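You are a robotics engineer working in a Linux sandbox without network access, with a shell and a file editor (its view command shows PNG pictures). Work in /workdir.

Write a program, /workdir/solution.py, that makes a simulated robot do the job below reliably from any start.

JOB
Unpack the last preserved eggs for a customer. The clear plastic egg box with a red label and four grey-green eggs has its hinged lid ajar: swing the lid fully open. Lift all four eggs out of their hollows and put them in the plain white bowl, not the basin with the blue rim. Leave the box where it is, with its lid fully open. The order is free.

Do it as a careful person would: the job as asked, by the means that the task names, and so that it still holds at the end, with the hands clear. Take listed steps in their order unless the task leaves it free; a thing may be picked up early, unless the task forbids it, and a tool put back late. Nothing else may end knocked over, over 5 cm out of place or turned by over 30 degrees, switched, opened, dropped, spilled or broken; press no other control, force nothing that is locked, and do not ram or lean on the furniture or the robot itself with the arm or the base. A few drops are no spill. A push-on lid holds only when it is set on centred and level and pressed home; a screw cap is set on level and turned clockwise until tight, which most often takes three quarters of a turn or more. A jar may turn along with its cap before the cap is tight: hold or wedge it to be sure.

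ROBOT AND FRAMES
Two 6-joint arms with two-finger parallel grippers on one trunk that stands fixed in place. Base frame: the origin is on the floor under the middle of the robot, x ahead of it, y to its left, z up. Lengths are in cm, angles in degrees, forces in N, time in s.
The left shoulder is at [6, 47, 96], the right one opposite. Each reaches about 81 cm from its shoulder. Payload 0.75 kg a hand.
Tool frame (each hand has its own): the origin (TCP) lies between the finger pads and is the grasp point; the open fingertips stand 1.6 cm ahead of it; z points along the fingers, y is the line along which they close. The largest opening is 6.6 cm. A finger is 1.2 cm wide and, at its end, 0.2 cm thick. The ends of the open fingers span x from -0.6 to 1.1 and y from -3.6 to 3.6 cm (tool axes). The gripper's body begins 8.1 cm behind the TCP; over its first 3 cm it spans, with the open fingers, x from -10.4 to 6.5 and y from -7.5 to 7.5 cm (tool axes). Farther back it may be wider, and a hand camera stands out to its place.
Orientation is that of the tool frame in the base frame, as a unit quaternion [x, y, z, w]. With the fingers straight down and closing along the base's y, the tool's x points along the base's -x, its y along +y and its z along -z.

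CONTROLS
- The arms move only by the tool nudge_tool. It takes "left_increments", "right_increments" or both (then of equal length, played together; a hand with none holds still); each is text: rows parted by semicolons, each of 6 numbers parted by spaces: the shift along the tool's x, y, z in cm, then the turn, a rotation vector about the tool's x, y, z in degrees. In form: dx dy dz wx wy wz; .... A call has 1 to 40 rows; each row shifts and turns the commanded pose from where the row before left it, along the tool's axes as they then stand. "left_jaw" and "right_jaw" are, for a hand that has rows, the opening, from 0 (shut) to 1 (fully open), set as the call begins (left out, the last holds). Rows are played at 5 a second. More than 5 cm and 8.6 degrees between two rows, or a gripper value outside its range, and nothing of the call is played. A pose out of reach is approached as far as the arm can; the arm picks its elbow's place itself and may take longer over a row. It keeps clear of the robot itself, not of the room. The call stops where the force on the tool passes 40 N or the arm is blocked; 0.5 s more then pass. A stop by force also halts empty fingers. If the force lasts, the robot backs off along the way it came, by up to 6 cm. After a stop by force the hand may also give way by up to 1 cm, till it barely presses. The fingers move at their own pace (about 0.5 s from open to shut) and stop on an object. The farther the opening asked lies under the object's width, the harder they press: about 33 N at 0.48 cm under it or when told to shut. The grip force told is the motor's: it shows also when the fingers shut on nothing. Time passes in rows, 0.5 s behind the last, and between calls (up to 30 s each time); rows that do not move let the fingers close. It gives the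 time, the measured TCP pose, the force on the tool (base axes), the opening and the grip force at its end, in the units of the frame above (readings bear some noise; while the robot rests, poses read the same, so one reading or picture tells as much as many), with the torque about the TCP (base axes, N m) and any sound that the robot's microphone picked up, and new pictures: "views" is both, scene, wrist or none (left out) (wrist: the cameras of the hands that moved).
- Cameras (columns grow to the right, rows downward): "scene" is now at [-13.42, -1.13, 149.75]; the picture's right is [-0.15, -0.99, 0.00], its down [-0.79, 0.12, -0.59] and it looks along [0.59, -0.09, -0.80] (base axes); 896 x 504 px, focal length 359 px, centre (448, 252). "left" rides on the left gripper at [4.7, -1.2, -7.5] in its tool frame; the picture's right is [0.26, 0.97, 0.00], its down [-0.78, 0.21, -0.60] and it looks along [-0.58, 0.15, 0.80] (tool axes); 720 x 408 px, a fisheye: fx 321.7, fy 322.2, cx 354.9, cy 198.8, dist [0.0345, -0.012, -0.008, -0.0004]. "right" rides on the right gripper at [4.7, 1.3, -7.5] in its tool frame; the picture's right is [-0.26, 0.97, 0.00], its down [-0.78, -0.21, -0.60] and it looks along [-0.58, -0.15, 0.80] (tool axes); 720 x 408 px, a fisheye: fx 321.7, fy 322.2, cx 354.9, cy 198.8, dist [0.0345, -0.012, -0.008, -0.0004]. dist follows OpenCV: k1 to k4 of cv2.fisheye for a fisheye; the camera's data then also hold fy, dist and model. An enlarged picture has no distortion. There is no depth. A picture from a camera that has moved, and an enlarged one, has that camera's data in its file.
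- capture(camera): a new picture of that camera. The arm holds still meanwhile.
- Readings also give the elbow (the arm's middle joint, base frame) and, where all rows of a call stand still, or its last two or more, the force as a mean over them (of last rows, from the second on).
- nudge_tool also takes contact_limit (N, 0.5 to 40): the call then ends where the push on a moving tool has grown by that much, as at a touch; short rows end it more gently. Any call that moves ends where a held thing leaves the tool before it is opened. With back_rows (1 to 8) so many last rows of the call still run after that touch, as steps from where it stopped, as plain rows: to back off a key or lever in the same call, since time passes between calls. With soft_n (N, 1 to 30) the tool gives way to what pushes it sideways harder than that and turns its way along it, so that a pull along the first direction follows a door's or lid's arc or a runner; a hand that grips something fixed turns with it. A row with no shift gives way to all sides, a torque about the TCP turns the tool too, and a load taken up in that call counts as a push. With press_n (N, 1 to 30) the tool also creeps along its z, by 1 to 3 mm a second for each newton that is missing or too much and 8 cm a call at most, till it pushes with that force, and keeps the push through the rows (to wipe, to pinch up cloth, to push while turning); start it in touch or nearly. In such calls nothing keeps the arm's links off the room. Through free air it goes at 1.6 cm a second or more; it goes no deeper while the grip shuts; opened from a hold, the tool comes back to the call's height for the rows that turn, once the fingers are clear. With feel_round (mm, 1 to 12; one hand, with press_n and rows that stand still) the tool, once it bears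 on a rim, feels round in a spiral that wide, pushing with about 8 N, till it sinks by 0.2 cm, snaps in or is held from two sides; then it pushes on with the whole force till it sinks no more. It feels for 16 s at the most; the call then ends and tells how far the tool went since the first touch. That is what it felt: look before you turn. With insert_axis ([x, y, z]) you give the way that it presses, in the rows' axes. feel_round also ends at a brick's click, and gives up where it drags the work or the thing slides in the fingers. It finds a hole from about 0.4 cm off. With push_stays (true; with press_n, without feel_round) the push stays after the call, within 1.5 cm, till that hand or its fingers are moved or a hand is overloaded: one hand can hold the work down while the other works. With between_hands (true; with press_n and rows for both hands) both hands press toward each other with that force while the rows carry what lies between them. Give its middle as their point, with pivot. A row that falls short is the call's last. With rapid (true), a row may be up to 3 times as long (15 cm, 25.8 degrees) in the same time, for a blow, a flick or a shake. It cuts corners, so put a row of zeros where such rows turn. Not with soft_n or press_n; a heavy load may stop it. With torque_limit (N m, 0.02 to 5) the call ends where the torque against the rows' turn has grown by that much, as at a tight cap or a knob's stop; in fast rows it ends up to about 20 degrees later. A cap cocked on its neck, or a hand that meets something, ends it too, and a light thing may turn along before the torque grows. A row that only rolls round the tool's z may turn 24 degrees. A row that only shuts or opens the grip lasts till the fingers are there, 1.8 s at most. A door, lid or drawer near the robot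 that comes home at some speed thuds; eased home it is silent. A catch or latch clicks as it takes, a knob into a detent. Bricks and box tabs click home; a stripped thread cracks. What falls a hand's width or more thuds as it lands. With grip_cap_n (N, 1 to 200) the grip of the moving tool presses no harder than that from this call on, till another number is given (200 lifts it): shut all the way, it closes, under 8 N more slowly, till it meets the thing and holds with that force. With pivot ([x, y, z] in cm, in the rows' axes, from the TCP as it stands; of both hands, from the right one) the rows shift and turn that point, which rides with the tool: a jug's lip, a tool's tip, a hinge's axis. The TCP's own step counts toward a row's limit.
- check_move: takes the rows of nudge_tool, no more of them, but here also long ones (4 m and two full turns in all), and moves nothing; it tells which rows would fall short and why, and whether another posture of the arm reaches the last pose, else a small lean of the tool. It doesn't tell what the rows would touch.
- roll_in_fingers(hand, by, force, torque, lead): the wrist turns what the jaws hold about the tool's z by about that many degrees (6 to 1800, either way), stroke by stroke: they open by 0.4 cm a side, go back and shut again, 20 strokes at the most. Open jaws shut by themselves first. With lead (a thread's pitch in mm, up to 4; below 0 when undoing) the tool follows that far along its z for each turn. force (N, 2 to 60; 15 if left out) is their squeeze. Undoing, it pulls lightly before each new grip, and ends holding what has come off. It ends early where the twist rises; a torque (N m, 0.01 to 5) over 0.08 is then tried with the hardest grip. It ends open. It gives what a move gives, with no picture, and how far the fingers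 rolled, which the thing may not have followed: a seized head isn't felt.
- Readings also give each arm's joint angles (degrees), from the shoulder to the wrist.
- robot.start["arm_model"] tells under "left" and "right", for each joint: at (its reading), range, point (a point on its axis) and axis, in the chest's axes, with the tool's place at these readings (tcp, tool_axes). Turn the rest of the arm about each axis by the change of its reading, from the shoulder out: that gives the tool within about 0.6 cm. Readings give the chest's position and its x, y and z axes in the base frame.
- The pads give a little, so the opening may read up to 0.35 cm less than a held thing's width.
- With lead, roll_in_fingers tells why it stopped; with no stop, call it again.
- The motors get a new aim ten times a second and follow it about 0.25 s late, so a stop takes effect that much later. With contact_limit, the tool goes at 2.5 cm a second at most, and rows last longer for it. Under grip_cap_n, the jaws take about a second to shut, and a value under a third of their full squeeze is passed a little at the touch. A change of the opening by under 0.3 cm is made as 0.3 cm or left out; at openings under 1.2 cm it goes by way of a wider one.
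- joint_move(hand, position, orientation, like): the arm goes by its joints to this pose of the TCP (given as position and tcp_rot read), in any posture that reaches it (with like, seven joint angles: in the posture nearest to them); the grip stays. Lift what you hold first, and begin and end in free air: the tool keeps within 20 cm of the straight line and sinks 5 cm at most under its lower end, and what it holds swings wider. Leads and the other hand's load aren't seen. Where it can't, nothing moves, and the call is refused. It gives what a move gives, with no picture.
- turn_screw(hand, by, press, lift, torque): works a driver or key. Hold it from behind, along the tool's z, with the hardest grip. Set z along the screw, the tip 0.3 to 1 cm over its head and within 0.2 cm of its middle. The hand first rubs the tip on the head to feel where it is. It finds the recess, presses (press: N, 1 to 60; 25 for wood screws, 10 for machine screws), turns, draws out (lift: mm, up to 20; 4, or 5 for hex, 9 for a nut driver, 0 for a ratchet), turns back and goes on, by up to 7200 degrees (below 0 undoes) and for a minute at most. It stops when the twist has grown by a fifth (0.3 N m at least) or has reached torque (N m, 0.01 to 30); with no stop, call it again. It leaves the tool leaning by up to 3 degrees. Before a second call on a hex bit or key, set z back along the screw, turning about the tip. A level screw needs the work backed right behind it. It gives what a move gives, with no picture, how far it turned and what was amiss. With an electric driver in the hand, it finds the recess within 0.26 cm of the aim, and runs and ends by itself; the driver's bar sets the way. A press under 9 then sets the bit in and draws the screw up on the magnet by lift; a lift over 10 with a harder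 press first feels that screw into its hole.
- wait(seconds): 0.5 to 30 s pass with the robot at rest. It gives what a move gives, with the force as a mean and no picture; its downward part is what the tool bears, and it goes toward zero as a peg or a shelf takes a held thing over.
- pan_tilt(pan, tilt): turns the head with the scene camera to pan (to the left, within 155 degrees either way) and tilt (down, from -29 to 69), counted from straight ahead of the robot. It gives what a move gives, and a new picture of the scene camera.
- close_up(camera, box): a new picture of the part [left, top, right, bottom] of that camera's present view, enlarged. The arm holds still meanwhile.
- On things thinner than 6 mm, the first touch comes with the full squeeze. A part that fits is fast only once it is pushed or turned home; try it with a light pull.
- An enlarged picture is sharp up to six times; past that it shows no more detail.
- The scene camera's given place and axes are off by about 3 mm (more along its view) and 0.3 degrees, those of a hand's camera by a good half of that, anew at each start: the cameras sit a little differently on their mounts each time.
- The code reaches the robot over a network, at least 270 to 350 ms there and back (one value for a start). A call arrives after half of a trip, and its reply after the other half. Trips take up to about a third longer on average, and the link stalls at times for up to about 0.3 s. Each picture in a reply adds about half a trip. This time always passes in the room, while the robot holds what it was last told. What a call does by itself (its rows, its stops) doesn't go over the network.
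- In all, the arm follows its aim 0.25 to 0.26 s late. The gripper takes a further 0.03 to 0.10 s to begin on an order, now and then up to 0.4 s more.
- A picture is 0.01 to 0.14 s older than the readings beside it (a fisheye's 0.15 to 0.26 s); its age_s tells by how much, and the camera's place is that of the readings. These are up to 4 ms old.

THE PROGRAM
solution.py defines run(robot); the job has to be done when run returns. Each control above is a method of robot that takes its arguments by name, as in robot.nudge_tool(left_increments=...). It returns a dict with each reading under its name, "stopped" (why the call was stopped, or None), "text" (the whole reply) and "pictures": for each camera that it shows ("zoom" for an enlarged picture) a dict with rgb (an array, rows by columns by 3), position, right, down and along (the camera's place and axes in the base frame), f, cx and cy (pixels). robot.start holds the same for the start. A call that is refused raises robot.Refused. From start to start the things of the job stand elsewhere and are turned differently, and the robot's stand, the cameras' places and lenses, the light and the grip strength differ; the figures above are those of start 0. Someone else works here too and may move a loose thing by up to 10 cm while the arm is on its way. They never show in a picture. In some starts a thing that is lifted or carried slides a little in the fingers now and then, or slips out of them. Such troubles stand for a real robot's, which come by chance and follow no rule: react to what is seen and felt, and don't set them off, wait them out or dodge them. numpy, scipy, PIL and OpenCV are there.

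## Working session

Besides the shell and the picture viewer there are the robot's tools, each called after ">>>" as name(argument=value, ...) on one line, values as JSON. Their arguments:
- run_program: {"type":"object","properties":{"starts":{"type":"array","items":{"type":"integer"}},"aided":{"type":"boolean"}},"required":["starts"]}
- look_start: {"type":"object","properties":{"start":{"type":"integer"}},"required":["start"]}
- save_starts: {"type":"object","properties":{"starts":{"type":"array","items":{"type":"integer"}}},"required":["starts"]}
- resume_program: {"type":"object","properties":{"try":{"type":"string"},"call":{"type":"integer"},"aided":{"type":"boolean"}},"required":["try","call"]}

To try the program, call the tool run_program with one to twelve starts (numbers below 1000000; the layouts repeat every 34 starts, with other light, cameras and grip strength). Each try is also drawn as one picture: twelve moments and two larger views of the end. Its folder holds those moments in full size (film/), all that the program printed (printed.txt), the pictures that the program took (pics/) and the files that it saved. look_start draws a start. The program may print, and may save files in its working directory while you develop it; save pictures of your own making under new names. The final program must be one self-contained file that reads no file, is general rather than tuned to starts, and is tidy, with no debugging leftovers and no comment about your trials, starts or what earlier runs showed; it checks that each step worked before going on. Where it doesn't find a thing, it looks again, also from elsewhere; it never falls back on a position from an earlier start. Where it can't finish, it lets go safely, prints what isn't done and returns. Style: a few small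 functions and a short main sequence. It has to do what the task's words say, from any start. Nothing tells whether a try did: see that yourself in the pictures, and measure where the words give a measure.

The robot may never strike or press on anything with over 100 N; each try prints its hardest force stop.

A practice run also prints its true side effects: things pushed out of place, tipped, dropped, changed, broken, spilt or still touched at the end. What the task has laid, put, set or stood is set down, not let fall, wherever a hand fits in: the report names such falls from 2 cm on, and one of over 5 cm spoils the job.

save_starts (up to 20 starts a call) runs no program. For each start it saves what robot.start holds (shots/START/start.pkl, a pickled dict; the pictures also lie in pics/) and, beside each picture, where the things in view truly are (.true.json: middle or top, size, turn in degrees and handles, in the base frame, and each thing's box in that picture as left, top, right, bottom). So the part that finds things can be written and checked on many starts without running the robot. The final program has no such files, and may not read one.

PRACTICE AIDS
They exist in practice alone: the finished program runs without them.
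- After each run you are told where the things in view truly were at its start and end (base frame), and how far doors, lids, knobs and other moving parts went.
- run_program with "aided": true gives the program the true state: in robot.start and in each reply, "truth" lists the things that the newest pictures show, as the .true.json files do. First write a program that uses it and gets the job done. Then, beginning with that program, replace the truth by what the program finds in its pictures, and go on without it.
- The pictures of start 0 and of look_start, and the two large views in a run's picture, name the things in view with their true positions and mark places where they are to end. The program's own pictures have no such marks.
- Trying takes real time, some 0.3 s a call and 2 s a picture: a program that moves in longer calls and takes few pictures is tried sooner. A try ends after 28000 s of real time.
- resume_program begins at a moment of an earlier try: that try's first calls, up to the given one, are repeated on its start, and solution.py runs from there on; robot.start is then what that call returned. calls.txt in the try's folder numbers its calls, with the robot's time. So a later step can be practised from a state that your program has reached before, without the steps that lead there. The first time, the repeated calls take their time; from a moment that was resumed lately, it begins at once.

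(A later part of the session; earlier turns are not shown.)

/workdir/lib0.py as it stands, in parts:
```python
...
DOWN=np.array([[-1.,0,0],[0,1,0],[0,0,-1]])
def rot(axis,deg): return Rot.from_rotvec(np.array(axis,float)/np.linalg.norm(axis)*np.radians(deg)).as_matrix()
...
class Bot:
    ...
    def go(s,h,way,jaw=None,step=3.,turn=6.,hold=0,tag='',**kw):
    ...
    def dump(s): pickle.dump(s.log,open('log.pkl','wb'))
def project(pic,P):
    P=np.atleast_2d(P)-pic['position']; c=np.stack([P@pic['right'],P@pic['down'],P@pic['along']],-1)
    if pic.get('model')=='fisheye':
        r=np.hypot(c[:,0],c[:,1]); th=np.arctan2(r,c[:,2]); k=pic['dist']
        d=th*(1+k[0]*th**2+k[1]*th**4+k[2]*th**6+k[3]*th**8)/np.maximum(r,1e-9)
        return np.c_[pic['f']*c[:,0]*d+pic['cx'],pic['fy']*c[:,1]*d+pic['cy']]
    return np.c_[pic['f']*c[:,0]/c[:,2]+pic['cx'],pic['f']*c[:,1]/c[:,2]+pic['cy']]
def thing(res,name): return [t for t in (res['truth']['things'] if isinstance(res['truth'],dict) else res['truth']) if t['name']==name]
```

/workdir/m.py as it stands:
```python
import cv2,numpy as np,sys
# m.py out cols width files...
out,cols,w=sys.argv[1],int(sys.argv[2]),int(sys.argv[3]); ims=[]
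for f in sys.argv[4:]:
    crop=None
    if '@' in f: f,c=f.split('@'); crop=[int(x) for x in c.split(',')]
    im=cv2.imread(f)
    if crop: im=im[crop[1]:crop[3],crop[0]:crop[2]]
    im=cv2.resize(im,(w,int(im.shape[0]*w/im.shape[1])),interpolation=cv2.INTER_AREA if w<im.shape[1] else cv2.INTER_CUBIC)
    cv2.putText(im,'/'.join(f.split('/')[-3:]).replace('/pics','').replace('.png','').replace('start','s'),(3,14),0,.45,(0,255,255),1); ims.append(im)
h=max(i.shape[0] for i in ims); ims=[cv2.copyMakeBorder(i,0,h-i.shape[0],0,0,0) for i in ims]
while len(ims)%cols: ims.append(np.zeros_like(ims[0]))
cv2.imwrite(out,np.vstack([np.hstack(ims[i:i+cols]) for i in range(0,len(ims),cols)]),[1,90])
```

>>> run_program(starts=[0], aided=true)

```text
start 0: the program ran to its end; ended at 41 s after 25 calls; force stops 0; side effects: none; picture: runs/004_start0/film.png
truly, at the start (base frame, cm): large egg box lid middle [44.8, 16.9, 92.2], turned to 23.6 degrees (shut 0.0, open 170.0); large preserved egg middle [40.6, 16.9, 87.5], turned -91.0 degrees; noodle bowl middle [44.5, -12.7, 89.2], turned 56.0 degrees; large preserved egg middle [40.7, 11.5, 87.5], turned 90.0 degrees; large preserved egg middle [40.7, 6.1, 87.5], turned -90.0 degrees; large preserved egg middle [46.4, 11.5, 87.5], turned 90.0 degrees; large egg box middle [43.5, 16.9, 86.4], turned -90.0 degrees; sweet rice cracker pack middle [43.6, 38.1, 89.2], turned -88.0 degrees; sweet rice cracker pack middle [43.4, 38.3, 86.7], turned -92.0 degrees; sweet rice cracker pack middle [52.4, 38.6, 88.4], turned -86.0 degrees; white tray middle [46.6, 43.5, 88.7], turned -89.0 degrees; sweet rice cracker pack middle [53.4, 38.6, 86.2], turned -89.0 degrees; one key middle [64.6, 16.4, 89.6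], slid to -0.0 (shut 0.0, open 0.2); bottle cap middle [66.5, 37.4, 105.3], turned -78.0 degrees; two key middle [64.6, 14.1, 89.6], slid to -0.0 (shut 0.0, open 0.2); three key middle [64.6, 11.7, 89.6], slid to -0.0 (shut 0.0, open 0.2)
truly, at the end (base frame, cm): large egg box lid middle [54.8, 16.8, 92.5], turned to 118.6 degrees (shut 0.0, open 170.0); large preserved egg middle [40.6, 16.9, 87.5], turned -91.0 degrees; noodle bowl middle [44.5, -12.7, 89.2], turned 56.0 degrees; large preserved egg middle [40.7, 11.5, 87.5], turned 90.0 degrees; large preserved egg middle [40.7, 6.1, 87.5], turned -90.0 degrees; large preserved egg middle [46.4, 11.4, 87.5], turned 90.0 degrees; large egg box middle [43.5, 16.9, 86.4], turned -90.0 degrees; one key middle [64.6, 16.4, 89.6], slid to -0.0 (shut 0.0, open 0.2); sweet rice cracker pack middle [43.6, 38.1, 89.2], turned -88.0 degrees; two key middle [64.6, 14.1, 89.6], slid to -0.0 (shut 0.0, open 0.2); four key middle [66.6, 16.4, 90.4], slid to -0.0 (shut 0.0, open 0.2); sweet rice cracker pack middle [52.4, 38.6, 88.4], turned -86.0 degrees; three key middle [64.6, 11.7, 89.6], slid to -0.0 (shut 0.0, open 0.2); five key middle [66.6, 14.1, 90.4], slid to -0.0 (shut 0.0, open 0.2); peanut bag middle [71.6, 22.4, 97.0], turned -88.0 degrees; sweet rice cracker pack middle [43.4, 38.3, 86.7], turned -92.0 degrees
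truly, parts that move: large egg box lid turns from 0 (shut) to 170 (open) degrees: 23.6 at the start, 23.6 to 118.6 on the way, 118.6 at the end; one key slides from 0 (shut) to 2 (open) mm: -0 at the start, -0 to -0 on the way, -0 at the end; two key slides from 0 (shut) to 2 (open) mm: -0 at the start, -0 to -0 on the way, -0 at the end; three key slides from 0 (shut) to 2 (open) mm: -0 at the start, -0 to -0 on the way, -0 at the end; add key slides from 0 (shut) to 2 (open) mm: -0 at the start, -0 to -0 on the way, -0 at the end; reset key slides from 0 (shut) to 2 (open) mm: -0 at the start, -0 to -0 on the way, -0 at the end; clear key slides from 0 (shut) to 2 (open) mm: -0 at the start, -0 to -0 on the way, -0 at the end; six key slides from 0 (shut) to 2 (open) mm: -0 at the start, -0 to -0 on the way, -0 at the end
 -38.2]  
 left t 17.8 cmd [ 35.  10. 112.] err [0.1  0.02 0.01] rerr [ 0.34  0.11 -0.23] F [-6.4, 8.2, -6.4] w 0.0 24.1 q [51.9, 29.9, 0.0, 34.5, -0.1, 115.9, 51.5]  
 left t 21.9 cmd [34.   21.9  93.64] err [-0.23  0.09  0.38] rerr [-0.41 -0.1   0.03] F [-4.4, 5.2, 2.5] w 0.0 23.9 q [67.3, 1.1, 0.0, 135.8, -83.2, 53.5, 128.7]  
 left t 23.9 cmd [38.33 21.9  91.14] err [-0.31  0.15  0.26] rerr [ 0.  -0.1  0. ] F [-6.1, 8.3, 3.4] w 0.0 24.2 q [59.5, 8.4, 0.0, 133.0, -92.4, 48.3, 134.0]  
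    lid [23.6] box [([43.5, 16.9, 86.4], -90.0, 0)]
 left t 26.1 cmd [39.   21.9  93.04] err [-0.23  0.18 -0.85] rerr [1.28 0.67 0.08] F [-1.5, -1.1, -9.1] w 0.0 24.1 q [58.2, 7.5, 0.0, 131.4, -89.9, 47.5, 128.5]  
    lid [23.6] box [([43.5, 16.9, 86.4], -90.0, 0)]
 left t 27.5 cmd [39.91 21.9  94.62] err [-0.3   0.18 -0.95] rerr [ 1.24  0.77 -0.08] F [-1.3, -0.4, -8.8] w 0.0 24.1 q [56.8, 5.8, 0.0, 129.6, -87.6, 46.5, 123.7]  
    lid [27.7] box [([43.5, 16.9, 86.4], -90.0, 0)]
 left t 29.1 cmd [41.84 21.9  96.76] err [-0.26  0.17 -1.11] rerr [1.18 0.74 0.22] F [-0.8, -1.5, -9.1] w 0.0 24.0 q [52.5, 3.9, 0.0, 123.5, -75.3, 42.4, 107.2]  
    lid [42.2] box [([43.5, 16.9, 86.4], -90.0, 0)]
 left t 31.5 cmd [44.24 21.9  98.34] err [-0.26  0.08 -0.7 ] rerr [ 0.92  0.71 -0.08] F [-3.6, 1.6, -6.0] w 0.0 23.6 q [47.9, 3.9, 0.0, 115.8, -60.8, 40.7, 88.9]  
    lid [57.9] box [([43.5, 16.9, 86.4], -90.0, 0)]
 left t 33.1 cmd [46.95 21.9  99.27] err [-0.34  0.02  0.13] rerr [-0.23 -0.03 -0.34] F [-10.8, 9.2, -2.7] w 0.0 24.0 q [43.3, 5.5, 0.0, 107.6, -47.0, 40.9, 72.5]  
    lid [73.8] box [([43.5, 16.9, 86.4], -90.0, 0)]
 left t 34.6 cmd [49.9  21.9  99.57] err [-0.3   0.03  0.24] rerr [ 0.   -0.28  0.  ] F [-13.1, 8.6, -3.4] w 0.0 24.2 q [38.0, 11.5, 0.0, 94.1, -28.2, 48.8, 51.9]  
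    lid [89.4] box [([43.5, 16.9, 86.4], -90.0, 0)]
 left t 36.7 cmd [52.82 21.9  99.12] err [-0.34  0.01  0.17] rerr [-0.11  0.04 -0.02] F [-15.8, 10.0, -5.3] w 0.0 23.8 q [33.3, 20.2, 0.0, 78.8, -15.3, 60.6, 38.5]  
    lid [103.8] box [([43.5, 16.9, 86.4], -90.0, 0)]
 left t 38.3 cmd [55.51 21.9  97.95] err [-0.26  0.03  0.16] rerr [-0.31  0.07 -0.27] F [-20.4, 10.7, -5.6] w 0.0 23.5 q [29.5, 31.4, 0.0, 60.6, -7.2, 75.0, 30.3]  
    lid [118.4] box [([43.5, 16.9, 86.4], -90.0, 0)]
 left t 40.6 cmd [ 47.51  21.9  105.95] err [ 0.56 -0.21 -1.15] rerr [ 0.14  1.33 -0.21] F [17.5, -10.1, 5.3] w 0.0 23.8 q [34.2, 18.5, 0.0, 68.3, -7.8, 81.9, 34.2]  
    lid [118.6] box [([43.5, 16.9, 86.4], -90.0, 0)]
```

```bash
cd /workdir; P=runs/004_start0/pics; ls $P | grep png | tr '\n' ' '; Z=($(ls $P/*zoom.png)); python3 m.py v/a.jpg 2 800 ${Z[@]:0:4};  python3 m.py v/b.jpg 2 800 ${Z[@]:4:4}
```

```text
000_left.png 000_right.png 000_scene.png 002_scene.png 004_zoom.png 007_zoom.png 009_zoom.png 010_left.png 012_zoom.png 013_left.png 013_scene.png 014_left.png 014_scene.png 015_zoom.png 016_scene.png 017_scene.png 018_scene.png 019_zoom.png 020_scene.png 021_scene.png 022_scene.png 023_zoom.png 024_scene.png 025_scene.png 026_zoom.png 027_left.png 027_scene.png 
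```

View /workdir/v/a.jpg

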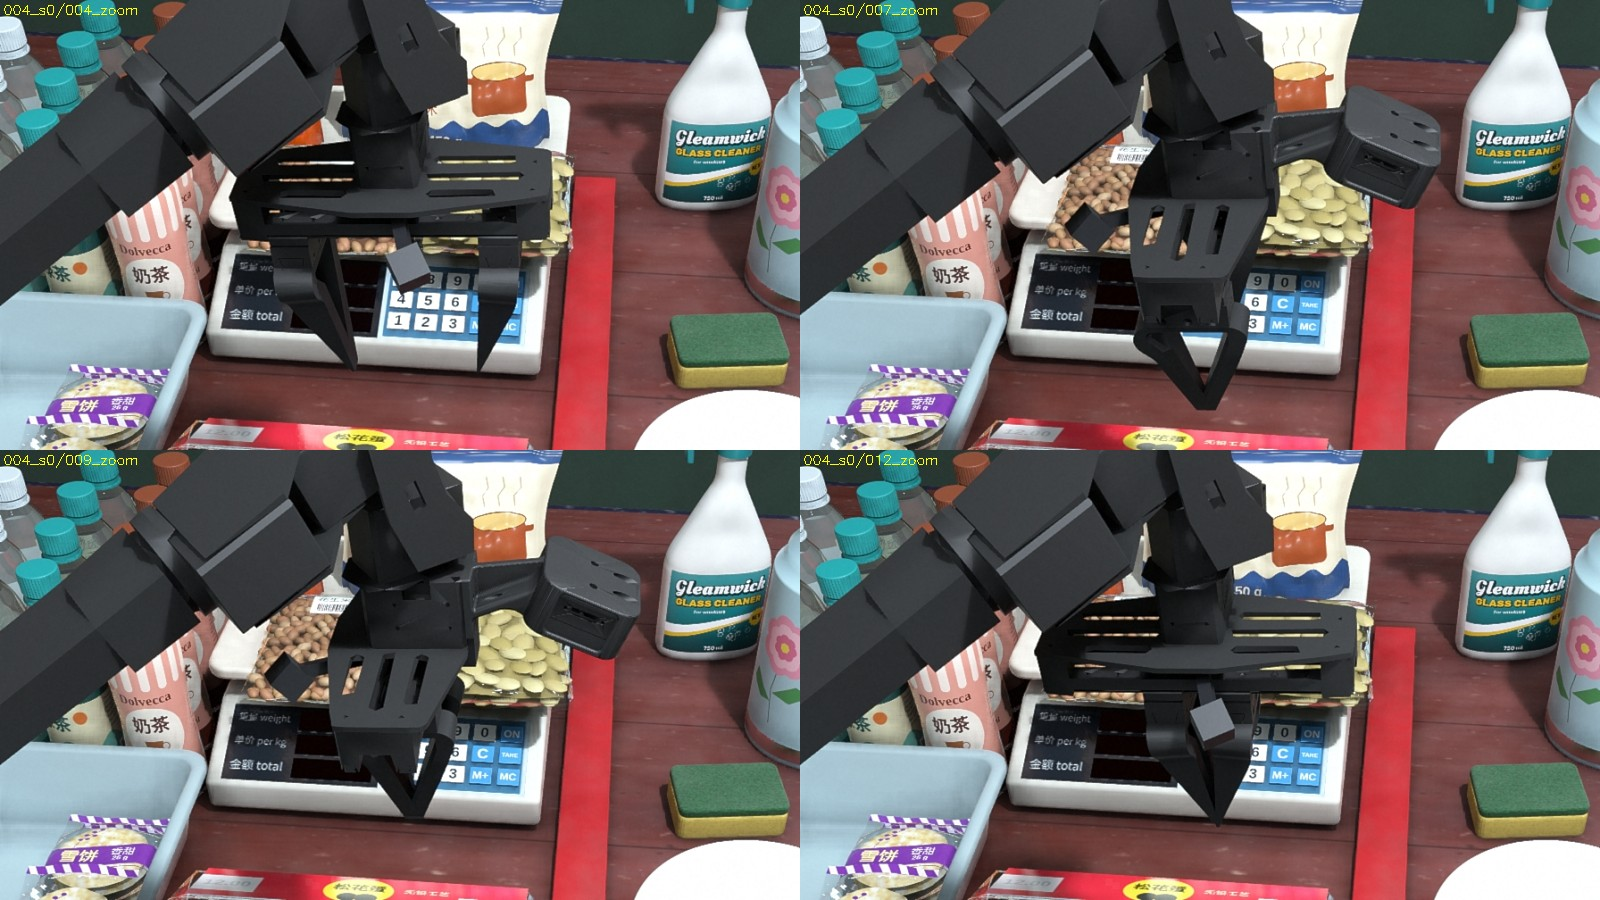

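View /workdir/v/b.jpg

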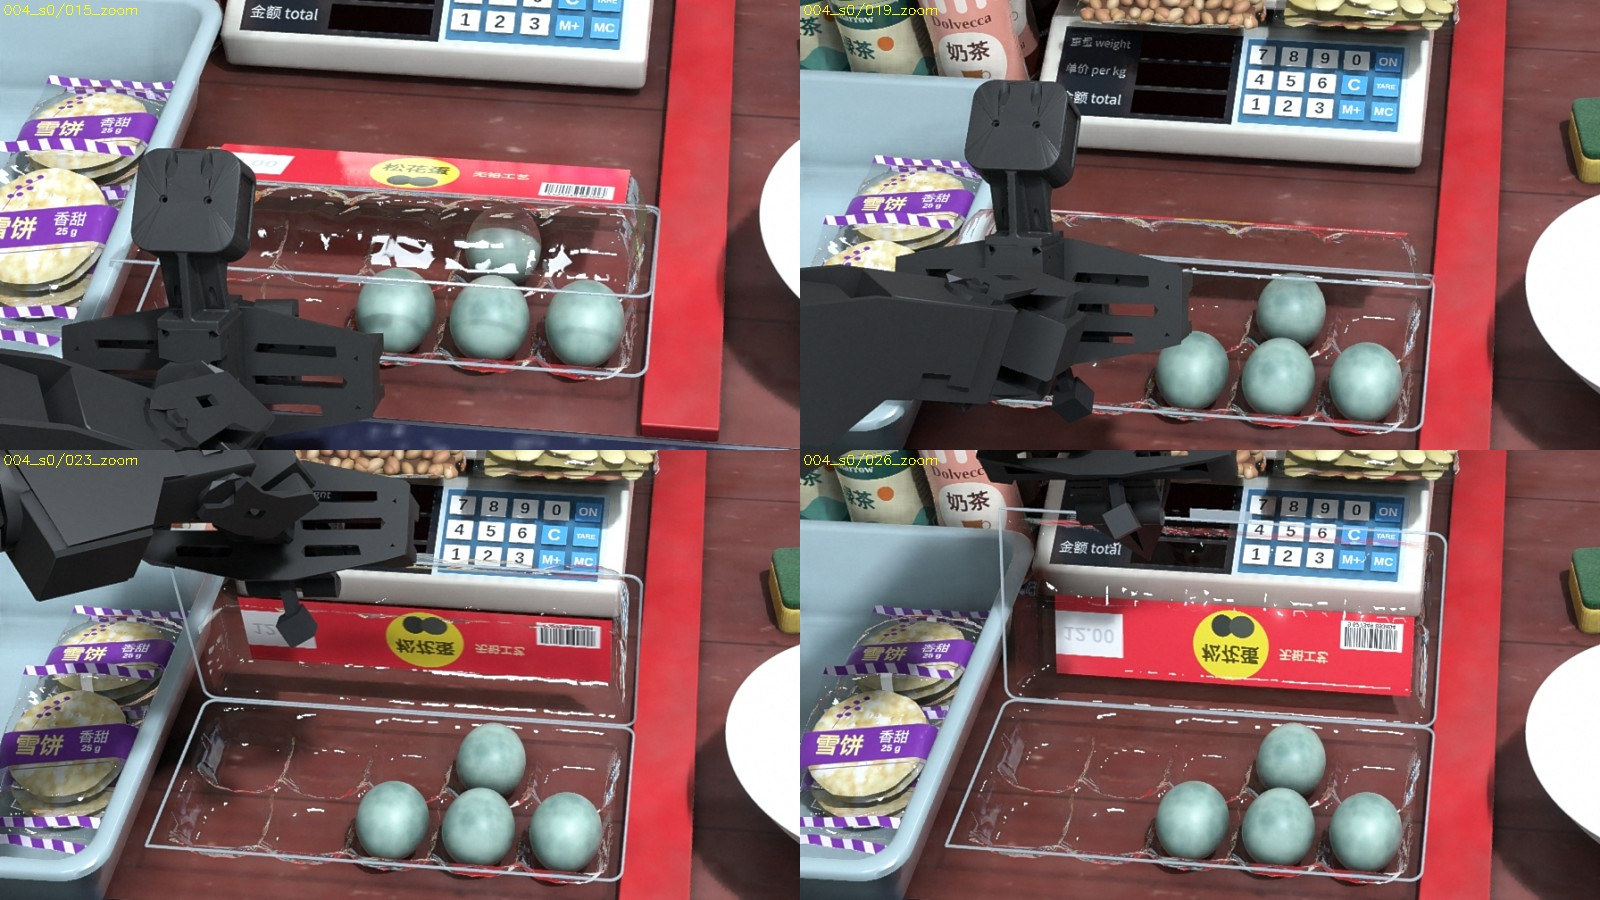

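```bash
cd /workdir; ls runs/004_start0/pics | grep true | head -3; python3 - <<'E'
import pickle,json
L=pickle.load(open('runs/004_start0/log.pkl','rb'))
for t in L[-1][1]['truth']: print(t)
print()
for t in json.load(open('shots/0/pics/000_left.true.json'))['things']: print(t['name'],t['centre'],t.get('box'))
E
```

```text
{'name': 'large egg box lid', 'centre': [54.8, 16.8, 92.5], 'handles': [[56.3, 16.8, 99.2]], 'moves': 'turns', 'axis': [0.0, 1.0, 0.0], 'pivot': [49.9, 16.8, 87.8], 'now': 118.6, 'shut_open': [0.0, 170.0]}
{'name': 'large preserved egg', 'centre': [40.6, 16.9, 87.5], 'size': [4.5, 5.4, 4.5], 'yaw': -91.0, 'tilt': 0, 'foot_top_z': [85.2, 89.7]}
{'name': 'noodle bowl', 'centre': [44.5, -12.7, 89.2], 'size': [19.0, 18.7, 8.5], 'yaw': 56.0, 'tilt': 0, 'foot_top_z': [85.0, 93.5]}
{'name': 'large preserved egg', 'centre': [40.7, 11.5, 87.5], 'size': [4.5, 5.4, 4.5], 'yaw': 90.0, 'tilt': 0, 'foot_top_z': [85.2, 89.7]}
{'name': 'large preserved egg', 'centre': [40.7, 6.1, 87.5], 'size': [4.5, 5.4, 4.5], 'yaw': -90.0, 'tilt': 0, 'foot_top_z': [85.2, 89.7]}
{'name': 'large preserved egg', 'centre': [46.4, 11.4, 87.5], 'size': [4.5, 5.4, 4.5], 'yaw': 90.0, 'tilt': 0, 'foot_top_z': [85.2, 89.7]}
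{'name': 'large egg box', 'centre': [43.5, 16.9, 86.4], 'size': [28.2, 12.2, 2.8], 'yaw': -90.0, 'tilt': 0, 'foot_top_z': [85.0, 87.7]}
{'name': 'one key', 'centre': [64.6, 16.4, 89.6], 'handles': [[64.6, 16.4, 89.7]], 'moves': 'slides', 'axis': [0.38, 0.0, -0.92], 'now': -0.0, 'shut_open': [0.0, 0.2]}
{'name': 'sweet rice cracker pack', 'centre': [43.6, 38.1, 89.2], 'size': [8.6, 11.8, 1.9], 'yaw': -88.0, 'tilt': 15, 'foot_top_z': [86.6, 91.7]}
{'name': 'two key', 'centre': [64.6, 14.1, 89.6], 'handles': [[64.6, 14.1, 89.7]], 'moves': 'slides', 'axis': [0.38, 0.0, -0.92], 'now': -0.0, 'shut_open': [0.0, 0.2]}
{'name': 'four key', 'centre': [66.6, 16.4, 90.4], 'handles': [[66.5, 16.4, 90.5]], 'moves': 'slides', 'axis': [0.38, 0.0, -0.92], 'now': -0.0, 'shut_open': [0.0, 0.2]}
{'name': 'sweet rice cracker pack', 'centre': [52.4, 38.6, 88.4], 'size': [8.6, 11.8, 1.9], 'yaw': -86.0, 'tilt': 4, 'foot_top_z': [87.0, 89.9]}
{'name': 'three key', 'centre': [64.6, 11.7, 89.6], 'handles': [[64.6, 11.7, 89.7]], 'moves': 'slides', 'axis': [0.38, 0.0, -0.92], 'now': -0.0, 'shut_open': [0.0, 0.2]}
{'name': 'five key', 'centre': [66.6, 14.1, 90.4], 'handles': [[66.5, 14.1, 90.5]], 'moves': 'slides', 'axis': [0.38, 0.0, -0.92], 'now': -0.0, 'shut_open': [0.0, 0.2]}
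{'name': 'peanut bag', 'centre': [71.6, 22.4, 97.0], 'size': [13.8, 17.5, 3.2], 'yaw': -88.0, 'tilt': 0, 'foot_top_z': [95.4, 98.6]}
{'name': 'seven key', 'centre': [68.5, 16.4, 91.2], 'handles': [[68.5, 16.4, 91.3]], 'moves': 'slides', 'axis': [0.38, 0.0, -0.92], 'now': -0.0, 'shut_open': [0.0, 0.2]}

large egg box lid [44.8, 16.9, 92.2] [175, 104, 446, 243]
large preserved egg [40.6, 16.9, 87.5] [301, 117, 342, 163]
noodle bowl [44.5, -12.7, 89.2] [29, 39, 148, 148]
large preserved egg [40.7, 11.5, 87.5] [254, 104, 295, 152]
large preserved egg [40.7, 6.1, 87.5] [213, 94, 246, 110]
large preserved egg [46.4, 11.5, 87.5] [249, 149, 287, 190]
large egg box [43.5, 16.9, 86.4] [196, 80, 455, 231]
sweet rice cracker pack [43.6, 38.1, 89.2] [436, 166, 525, 258]
sweet rice cracker pack [43.4, 38.3, 86.7] [439, 155, 526, 235]
sweet rice cracker pack [52.4, 38.6, 88.4] [412, 225, 466, 289]
white tray [46.6, 43.5, 88.7] [388, 117, 629, 330]
sweet rice cracker pack [53.4, 38.6, 86.2] [416, 220, 458, 282]
one key [64.6, 16.4, 89.6] [277, 281, 291, 292]
bottle cap [66.5, 37.4, 105.3] [402, 399, 428, 418]
two key [64.6, 14.1, 89.6] [263, 276, 276, 288]
three key [64.6, 11.7, 89.6] [247, 273, 262, 285]
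```

```bash
cd /workdir; cat > pnp0.py <<'E'
from lib0 import *
import json
from scipy.optimize import least_squares
for s in range(0,34):
    d=pickle.load(open(f'shots/{s}/start.pkl','rb'))
    for c in ('left',):
        pic=d['pictures'][c]; P=[];U=[]
        for t in json.load(open(f'shots/{s}/pics/000_{c}.true.json'))['things']:
            if 'box' in t and ('key' in t['name'] or 'preserved' in t['name']):
                b=t['box']; P.append(t['centre']); U.append([(b[0]+b[2])/2,(b[1]+b[3])/2])
        if len(P)<5: continue
        P=np.array(P);U=np.array(U); tcp=np.array(d[c+'_position'])
        def f(x):
            R=Rot.from_rotvec(np.radians(x[:3])).as_matrix(); q=dict(pic)
            q['position']=tcp+x[3:]+R@(pic['position']-tcp)
            for k in('right','down','along'): q[k]=R@pic[k]
            return np.r_[(project(q,P)-U).ravel(),x[3:]/0.8]
        r=least_squares(f,np.zeros(6),loss='cauchy'); print(s,c,len(P),r.x,np.median(abs(r.fun)).round(2),'raw',np.median(project(pic,P)-U,0))
E
python3 pnp0.py
```

```text
0 left 7 [-4.38  0.13  0.69 -0.27 -0.06 -0.22] 0.19 raw [-14.36  -2.37]
1 left 8 [ 1.74 -0.4   0.4   0.65  0.36 -0.08] 0.45 raw [8.1  5.25]
2 left 9 [-3.17 -2.37 -1.96 -0.09 -0.18  0.21] 0.23 raw [-19.43   8.54]
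3 left 7 [ 0.43  0.44 -1.65  0.29  0.13  0.35] 0.36 raw [-4.69  0.35]
7 left 6 [ 3.96 -0.14 -0.38  0.44  0.02 -0.18] 0.19 raw [9.23 0.17]
9 left 8 [-0.66 -0.77 -1.29  0.31 -0.06 -0.06] 0.21 raw [-6.89  3.49]
12 left 6 [-2.26 -1.23 -2.41  0.43 -0.03 -0.02] 0.25 raw [-15.72   4.46]
13 left 6 [ 0.15 -1.83 -1.5   0.21  0.05 -0.16] 0.2 raw [-4.26  6.87]
17 left 5 [-0.67  0.62  1.77  0.05  0.18 -0.06] 0.24 raw [1.95 0.44]
22 left 5 [-3.51  1.39  0.65 -0.11 -0.1  -0.26] 0.14 raw [-14.49  -6.14]
23 left 7 [0.88 0.29 0.52 0.45 0.12 0.04] 0.44 raw [5.06 3.28]
25 left 8 [ 0.21 -1.63  0.11  0.18 -0.25  0.24] 0.22 raw [-2.72  9.17]
26 left 7 [-0.52  0.71  0.71  0.11 -0.07 -0.31] 0.31 raw [ 0.65 -3.38]
28 left 6 [-4.06  2.08 -2.19 -0.44  0.42  0.02] 0.38 raw [-14.98 -16.26]
29 left 7 [-1.83  2.58 -3.71 -0.01  0.43  0.37] 0.18 raw [-11.92 -13.31]
30 left 7 [ 1.42 -1.34  1.31  0.21  0.2   0.13] 0.25 raw [8.65 9.85]
31 left 5 [ 2.45 -5.27 -0.43  0.54  0.24  0.07] 0.26 raw [ 6.71 26.31]
33 left 7 [ 0.97 -1.82 -3.97  0.4   0.09  0.23] 0.29 raw [-6.02  7.76]
```

```bash
cd /workdir; cat > dev.py <<'E'
from lib0 import *
import json,glob
def load(f):
    p=json.load(open(f.replace('.png','.json')))
    p={k:(np.array(v) if isinstance(v,list) else v) for k,v in p.items()}
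    p['rgb']=cv2.imread(f)[...,::-1].copy(); return p
def show(f,rgb): cv2.imwrite(f,rgb[...,::-1],[1,90])
E
cat > lidfit.py <<'E'
from dev import *
from scipy.optimize import least_squares
piv=np.array([49.9,16.9,87.8])
def L(th,r,y,n):
    th=np.radians(th); return piv+np.array([-r*np.cos(th)+n*np.sin(th),y,r*np.sin(th)+n*np.cos(th)])
k=896/800
# hand-picked points (montage pixels): name -> (r,y,n) unknown
obs={'lab_fr':[(15,23.6,(628,205)),(23,89.4,(612,612-450)),(26,118.4,(1414-800,613-450))],
     'lab_br':[(15,23.6,(629,170)),(23,89.4,(609,683-450)),(26,118.4,(1409-800,696-450))],
     'lab_bl':[(15,23.6,(222,143)),(23,89.4,(246,660-450)),(26,118.4,(1060-800,674-450))],
     'rim_fl':[(15,23.6,(110,261)),(26,118.4,(1000-800,508-450))],
     'logo':[(15,23.6,(415,174)),(23,89.4,(424,641-450)),(26,118.4,(1231-800,645-450))]}
pics={i:load(f'runs/004_start0/pics/{i:03d}_zoom.png') for i in (15,23,26)}
for n,o in obs.items():
    r=least_squares(lambda x:np.concatenate([project(pics[i],L(th,*x))[0]-np.array(u)*k for i,th,u in o]),[6,0,3]); print(n,r.x,r.fun)
def ground(pic,u,z):
    d=pic['along']+pic['right']*(u[0]-pic['cx'])/pic['f']+pic['down']*(u[1]-pic['cy'])/pic['f']; return pic['position']+d*(z-pic['position'][2])/d[2]
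for u in [(947-800,846-450),(1005-800,700-450),(1432-800,725-450),(1423-800,882-450)]: print(ground(pics[26],np.array(u)*k,87.75))
for u in [(1193-800,821-450),(1278-800,827-450),(1367-800,832-450),(1291-800,760-450)]: print(ground(pics[26],np.array(u)*k,87.47))
E
python3 lidfit.py
```

```text
lab_fr [  7.11 -12.59   2.95] [-2.51 -1.29  1.16  2.99  1.88 -2.67]
lab_br [  1.21 -12.43   2.77] [ 0.27  0.1  -0.12 -0.24 -0.2   0.19]
lab_bl [ 1.23 12.13  2.92] [ 0.67  0.1   4.73 -0.75 -5.51 -0.36]
rim_fl [12.94 14.61  0.13] [ 0.67 -0.26 -0.77 -0.41]
logo [ 4.04 -0.15  2.77] [ 0.01  0.07  0.4  -0.17 -0.42  0.12]
[37.14 31.5  87.75]
[49.92 31.61 87.75]
[50.08  2.73 87.75]
[36.92  2.48 87.75]
[40.66 17.04 87.47]
[40.64 11.7  87.47]
[40.72  6.18 87.47]
[46.36 11.67 87.47]
```

```bash
cd /workdir; cat > e3.py <<'E'
def zoom(b,P,half):
    pic=b.scene; u,v=project(pic,P)[0]
    return b.r.close_up(camera='scene',box=[int(u-half*16/9),int(v-half),int(u+half*16/9),int(v+half)])
def state(r):
    l=thing(r,'large egg box lid'); x=thing(r,'large egg box')
    print('    lid',[t['now'] for t in l],'box',[(t['centre'],t['yaw'],t['tilt']) for t in x])
def run(robot):
    b=Bot(robot)
    b.go('right',([26,-45,112],DOWN))
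    b.go('left',([26,45,114],DOWN))
    r=robot.pan_tilt(pan=0,tilt=47); b.scene=r['pictures']['scene']
    box=np.array(thing(r,'large egg box')[0]['centre'])
    piv=np.array(thing(r,'large egg box lid')[0]['pivot'])
    eggs=sorted([t['centre'] for t in thing(r,'large preserved egg')],key=lambda c:(-round(c[0]/3),-c[1]))
    zoom(b,box+[4,0,2],62)
    def pose(x,z,t,back=0):
        R=rot([0,1,0],-t)@DOWN
        return piv+[x,6,z]-(1.6+back)*R[:,2],R
    b.go('left',[pose(-10.3,2.4,60,14),pose(-10.3,2.4,60,5)],jaw=0)
    b.go('left',[pose(-10.3,2.4,60),pose(-8.6,6.5,60),pose(-4.4,10,50),pose(0,10.5,40),pose(5,8,32),pose(7.5,3.5,30)],step=1.2,turn=4)
    for z in (0,-1.0,-1.5,-2):
        state(b.go('left',pose(7.9,z,30),step=.5,views='scene'))
    b.go('left',pose(6,4,30),step=1)
    b.go('left',[pose(0,20,10),([26,45,114],DOWN)],jaw=1)
    state(zoom(b,box+[4,0,2],62))
    for e in eggs:
        e=np.array(e)
        for h in (14,8,4.5):
            b.go('left',(e+[0,0,h],DOWN),views='wrist',tag=str(e))
        b.go('left',(e+[0,0,8],DOWN))
    b.dump()
E
cat lib0.py e3.py > solution.py
```

```text
(no output)
```

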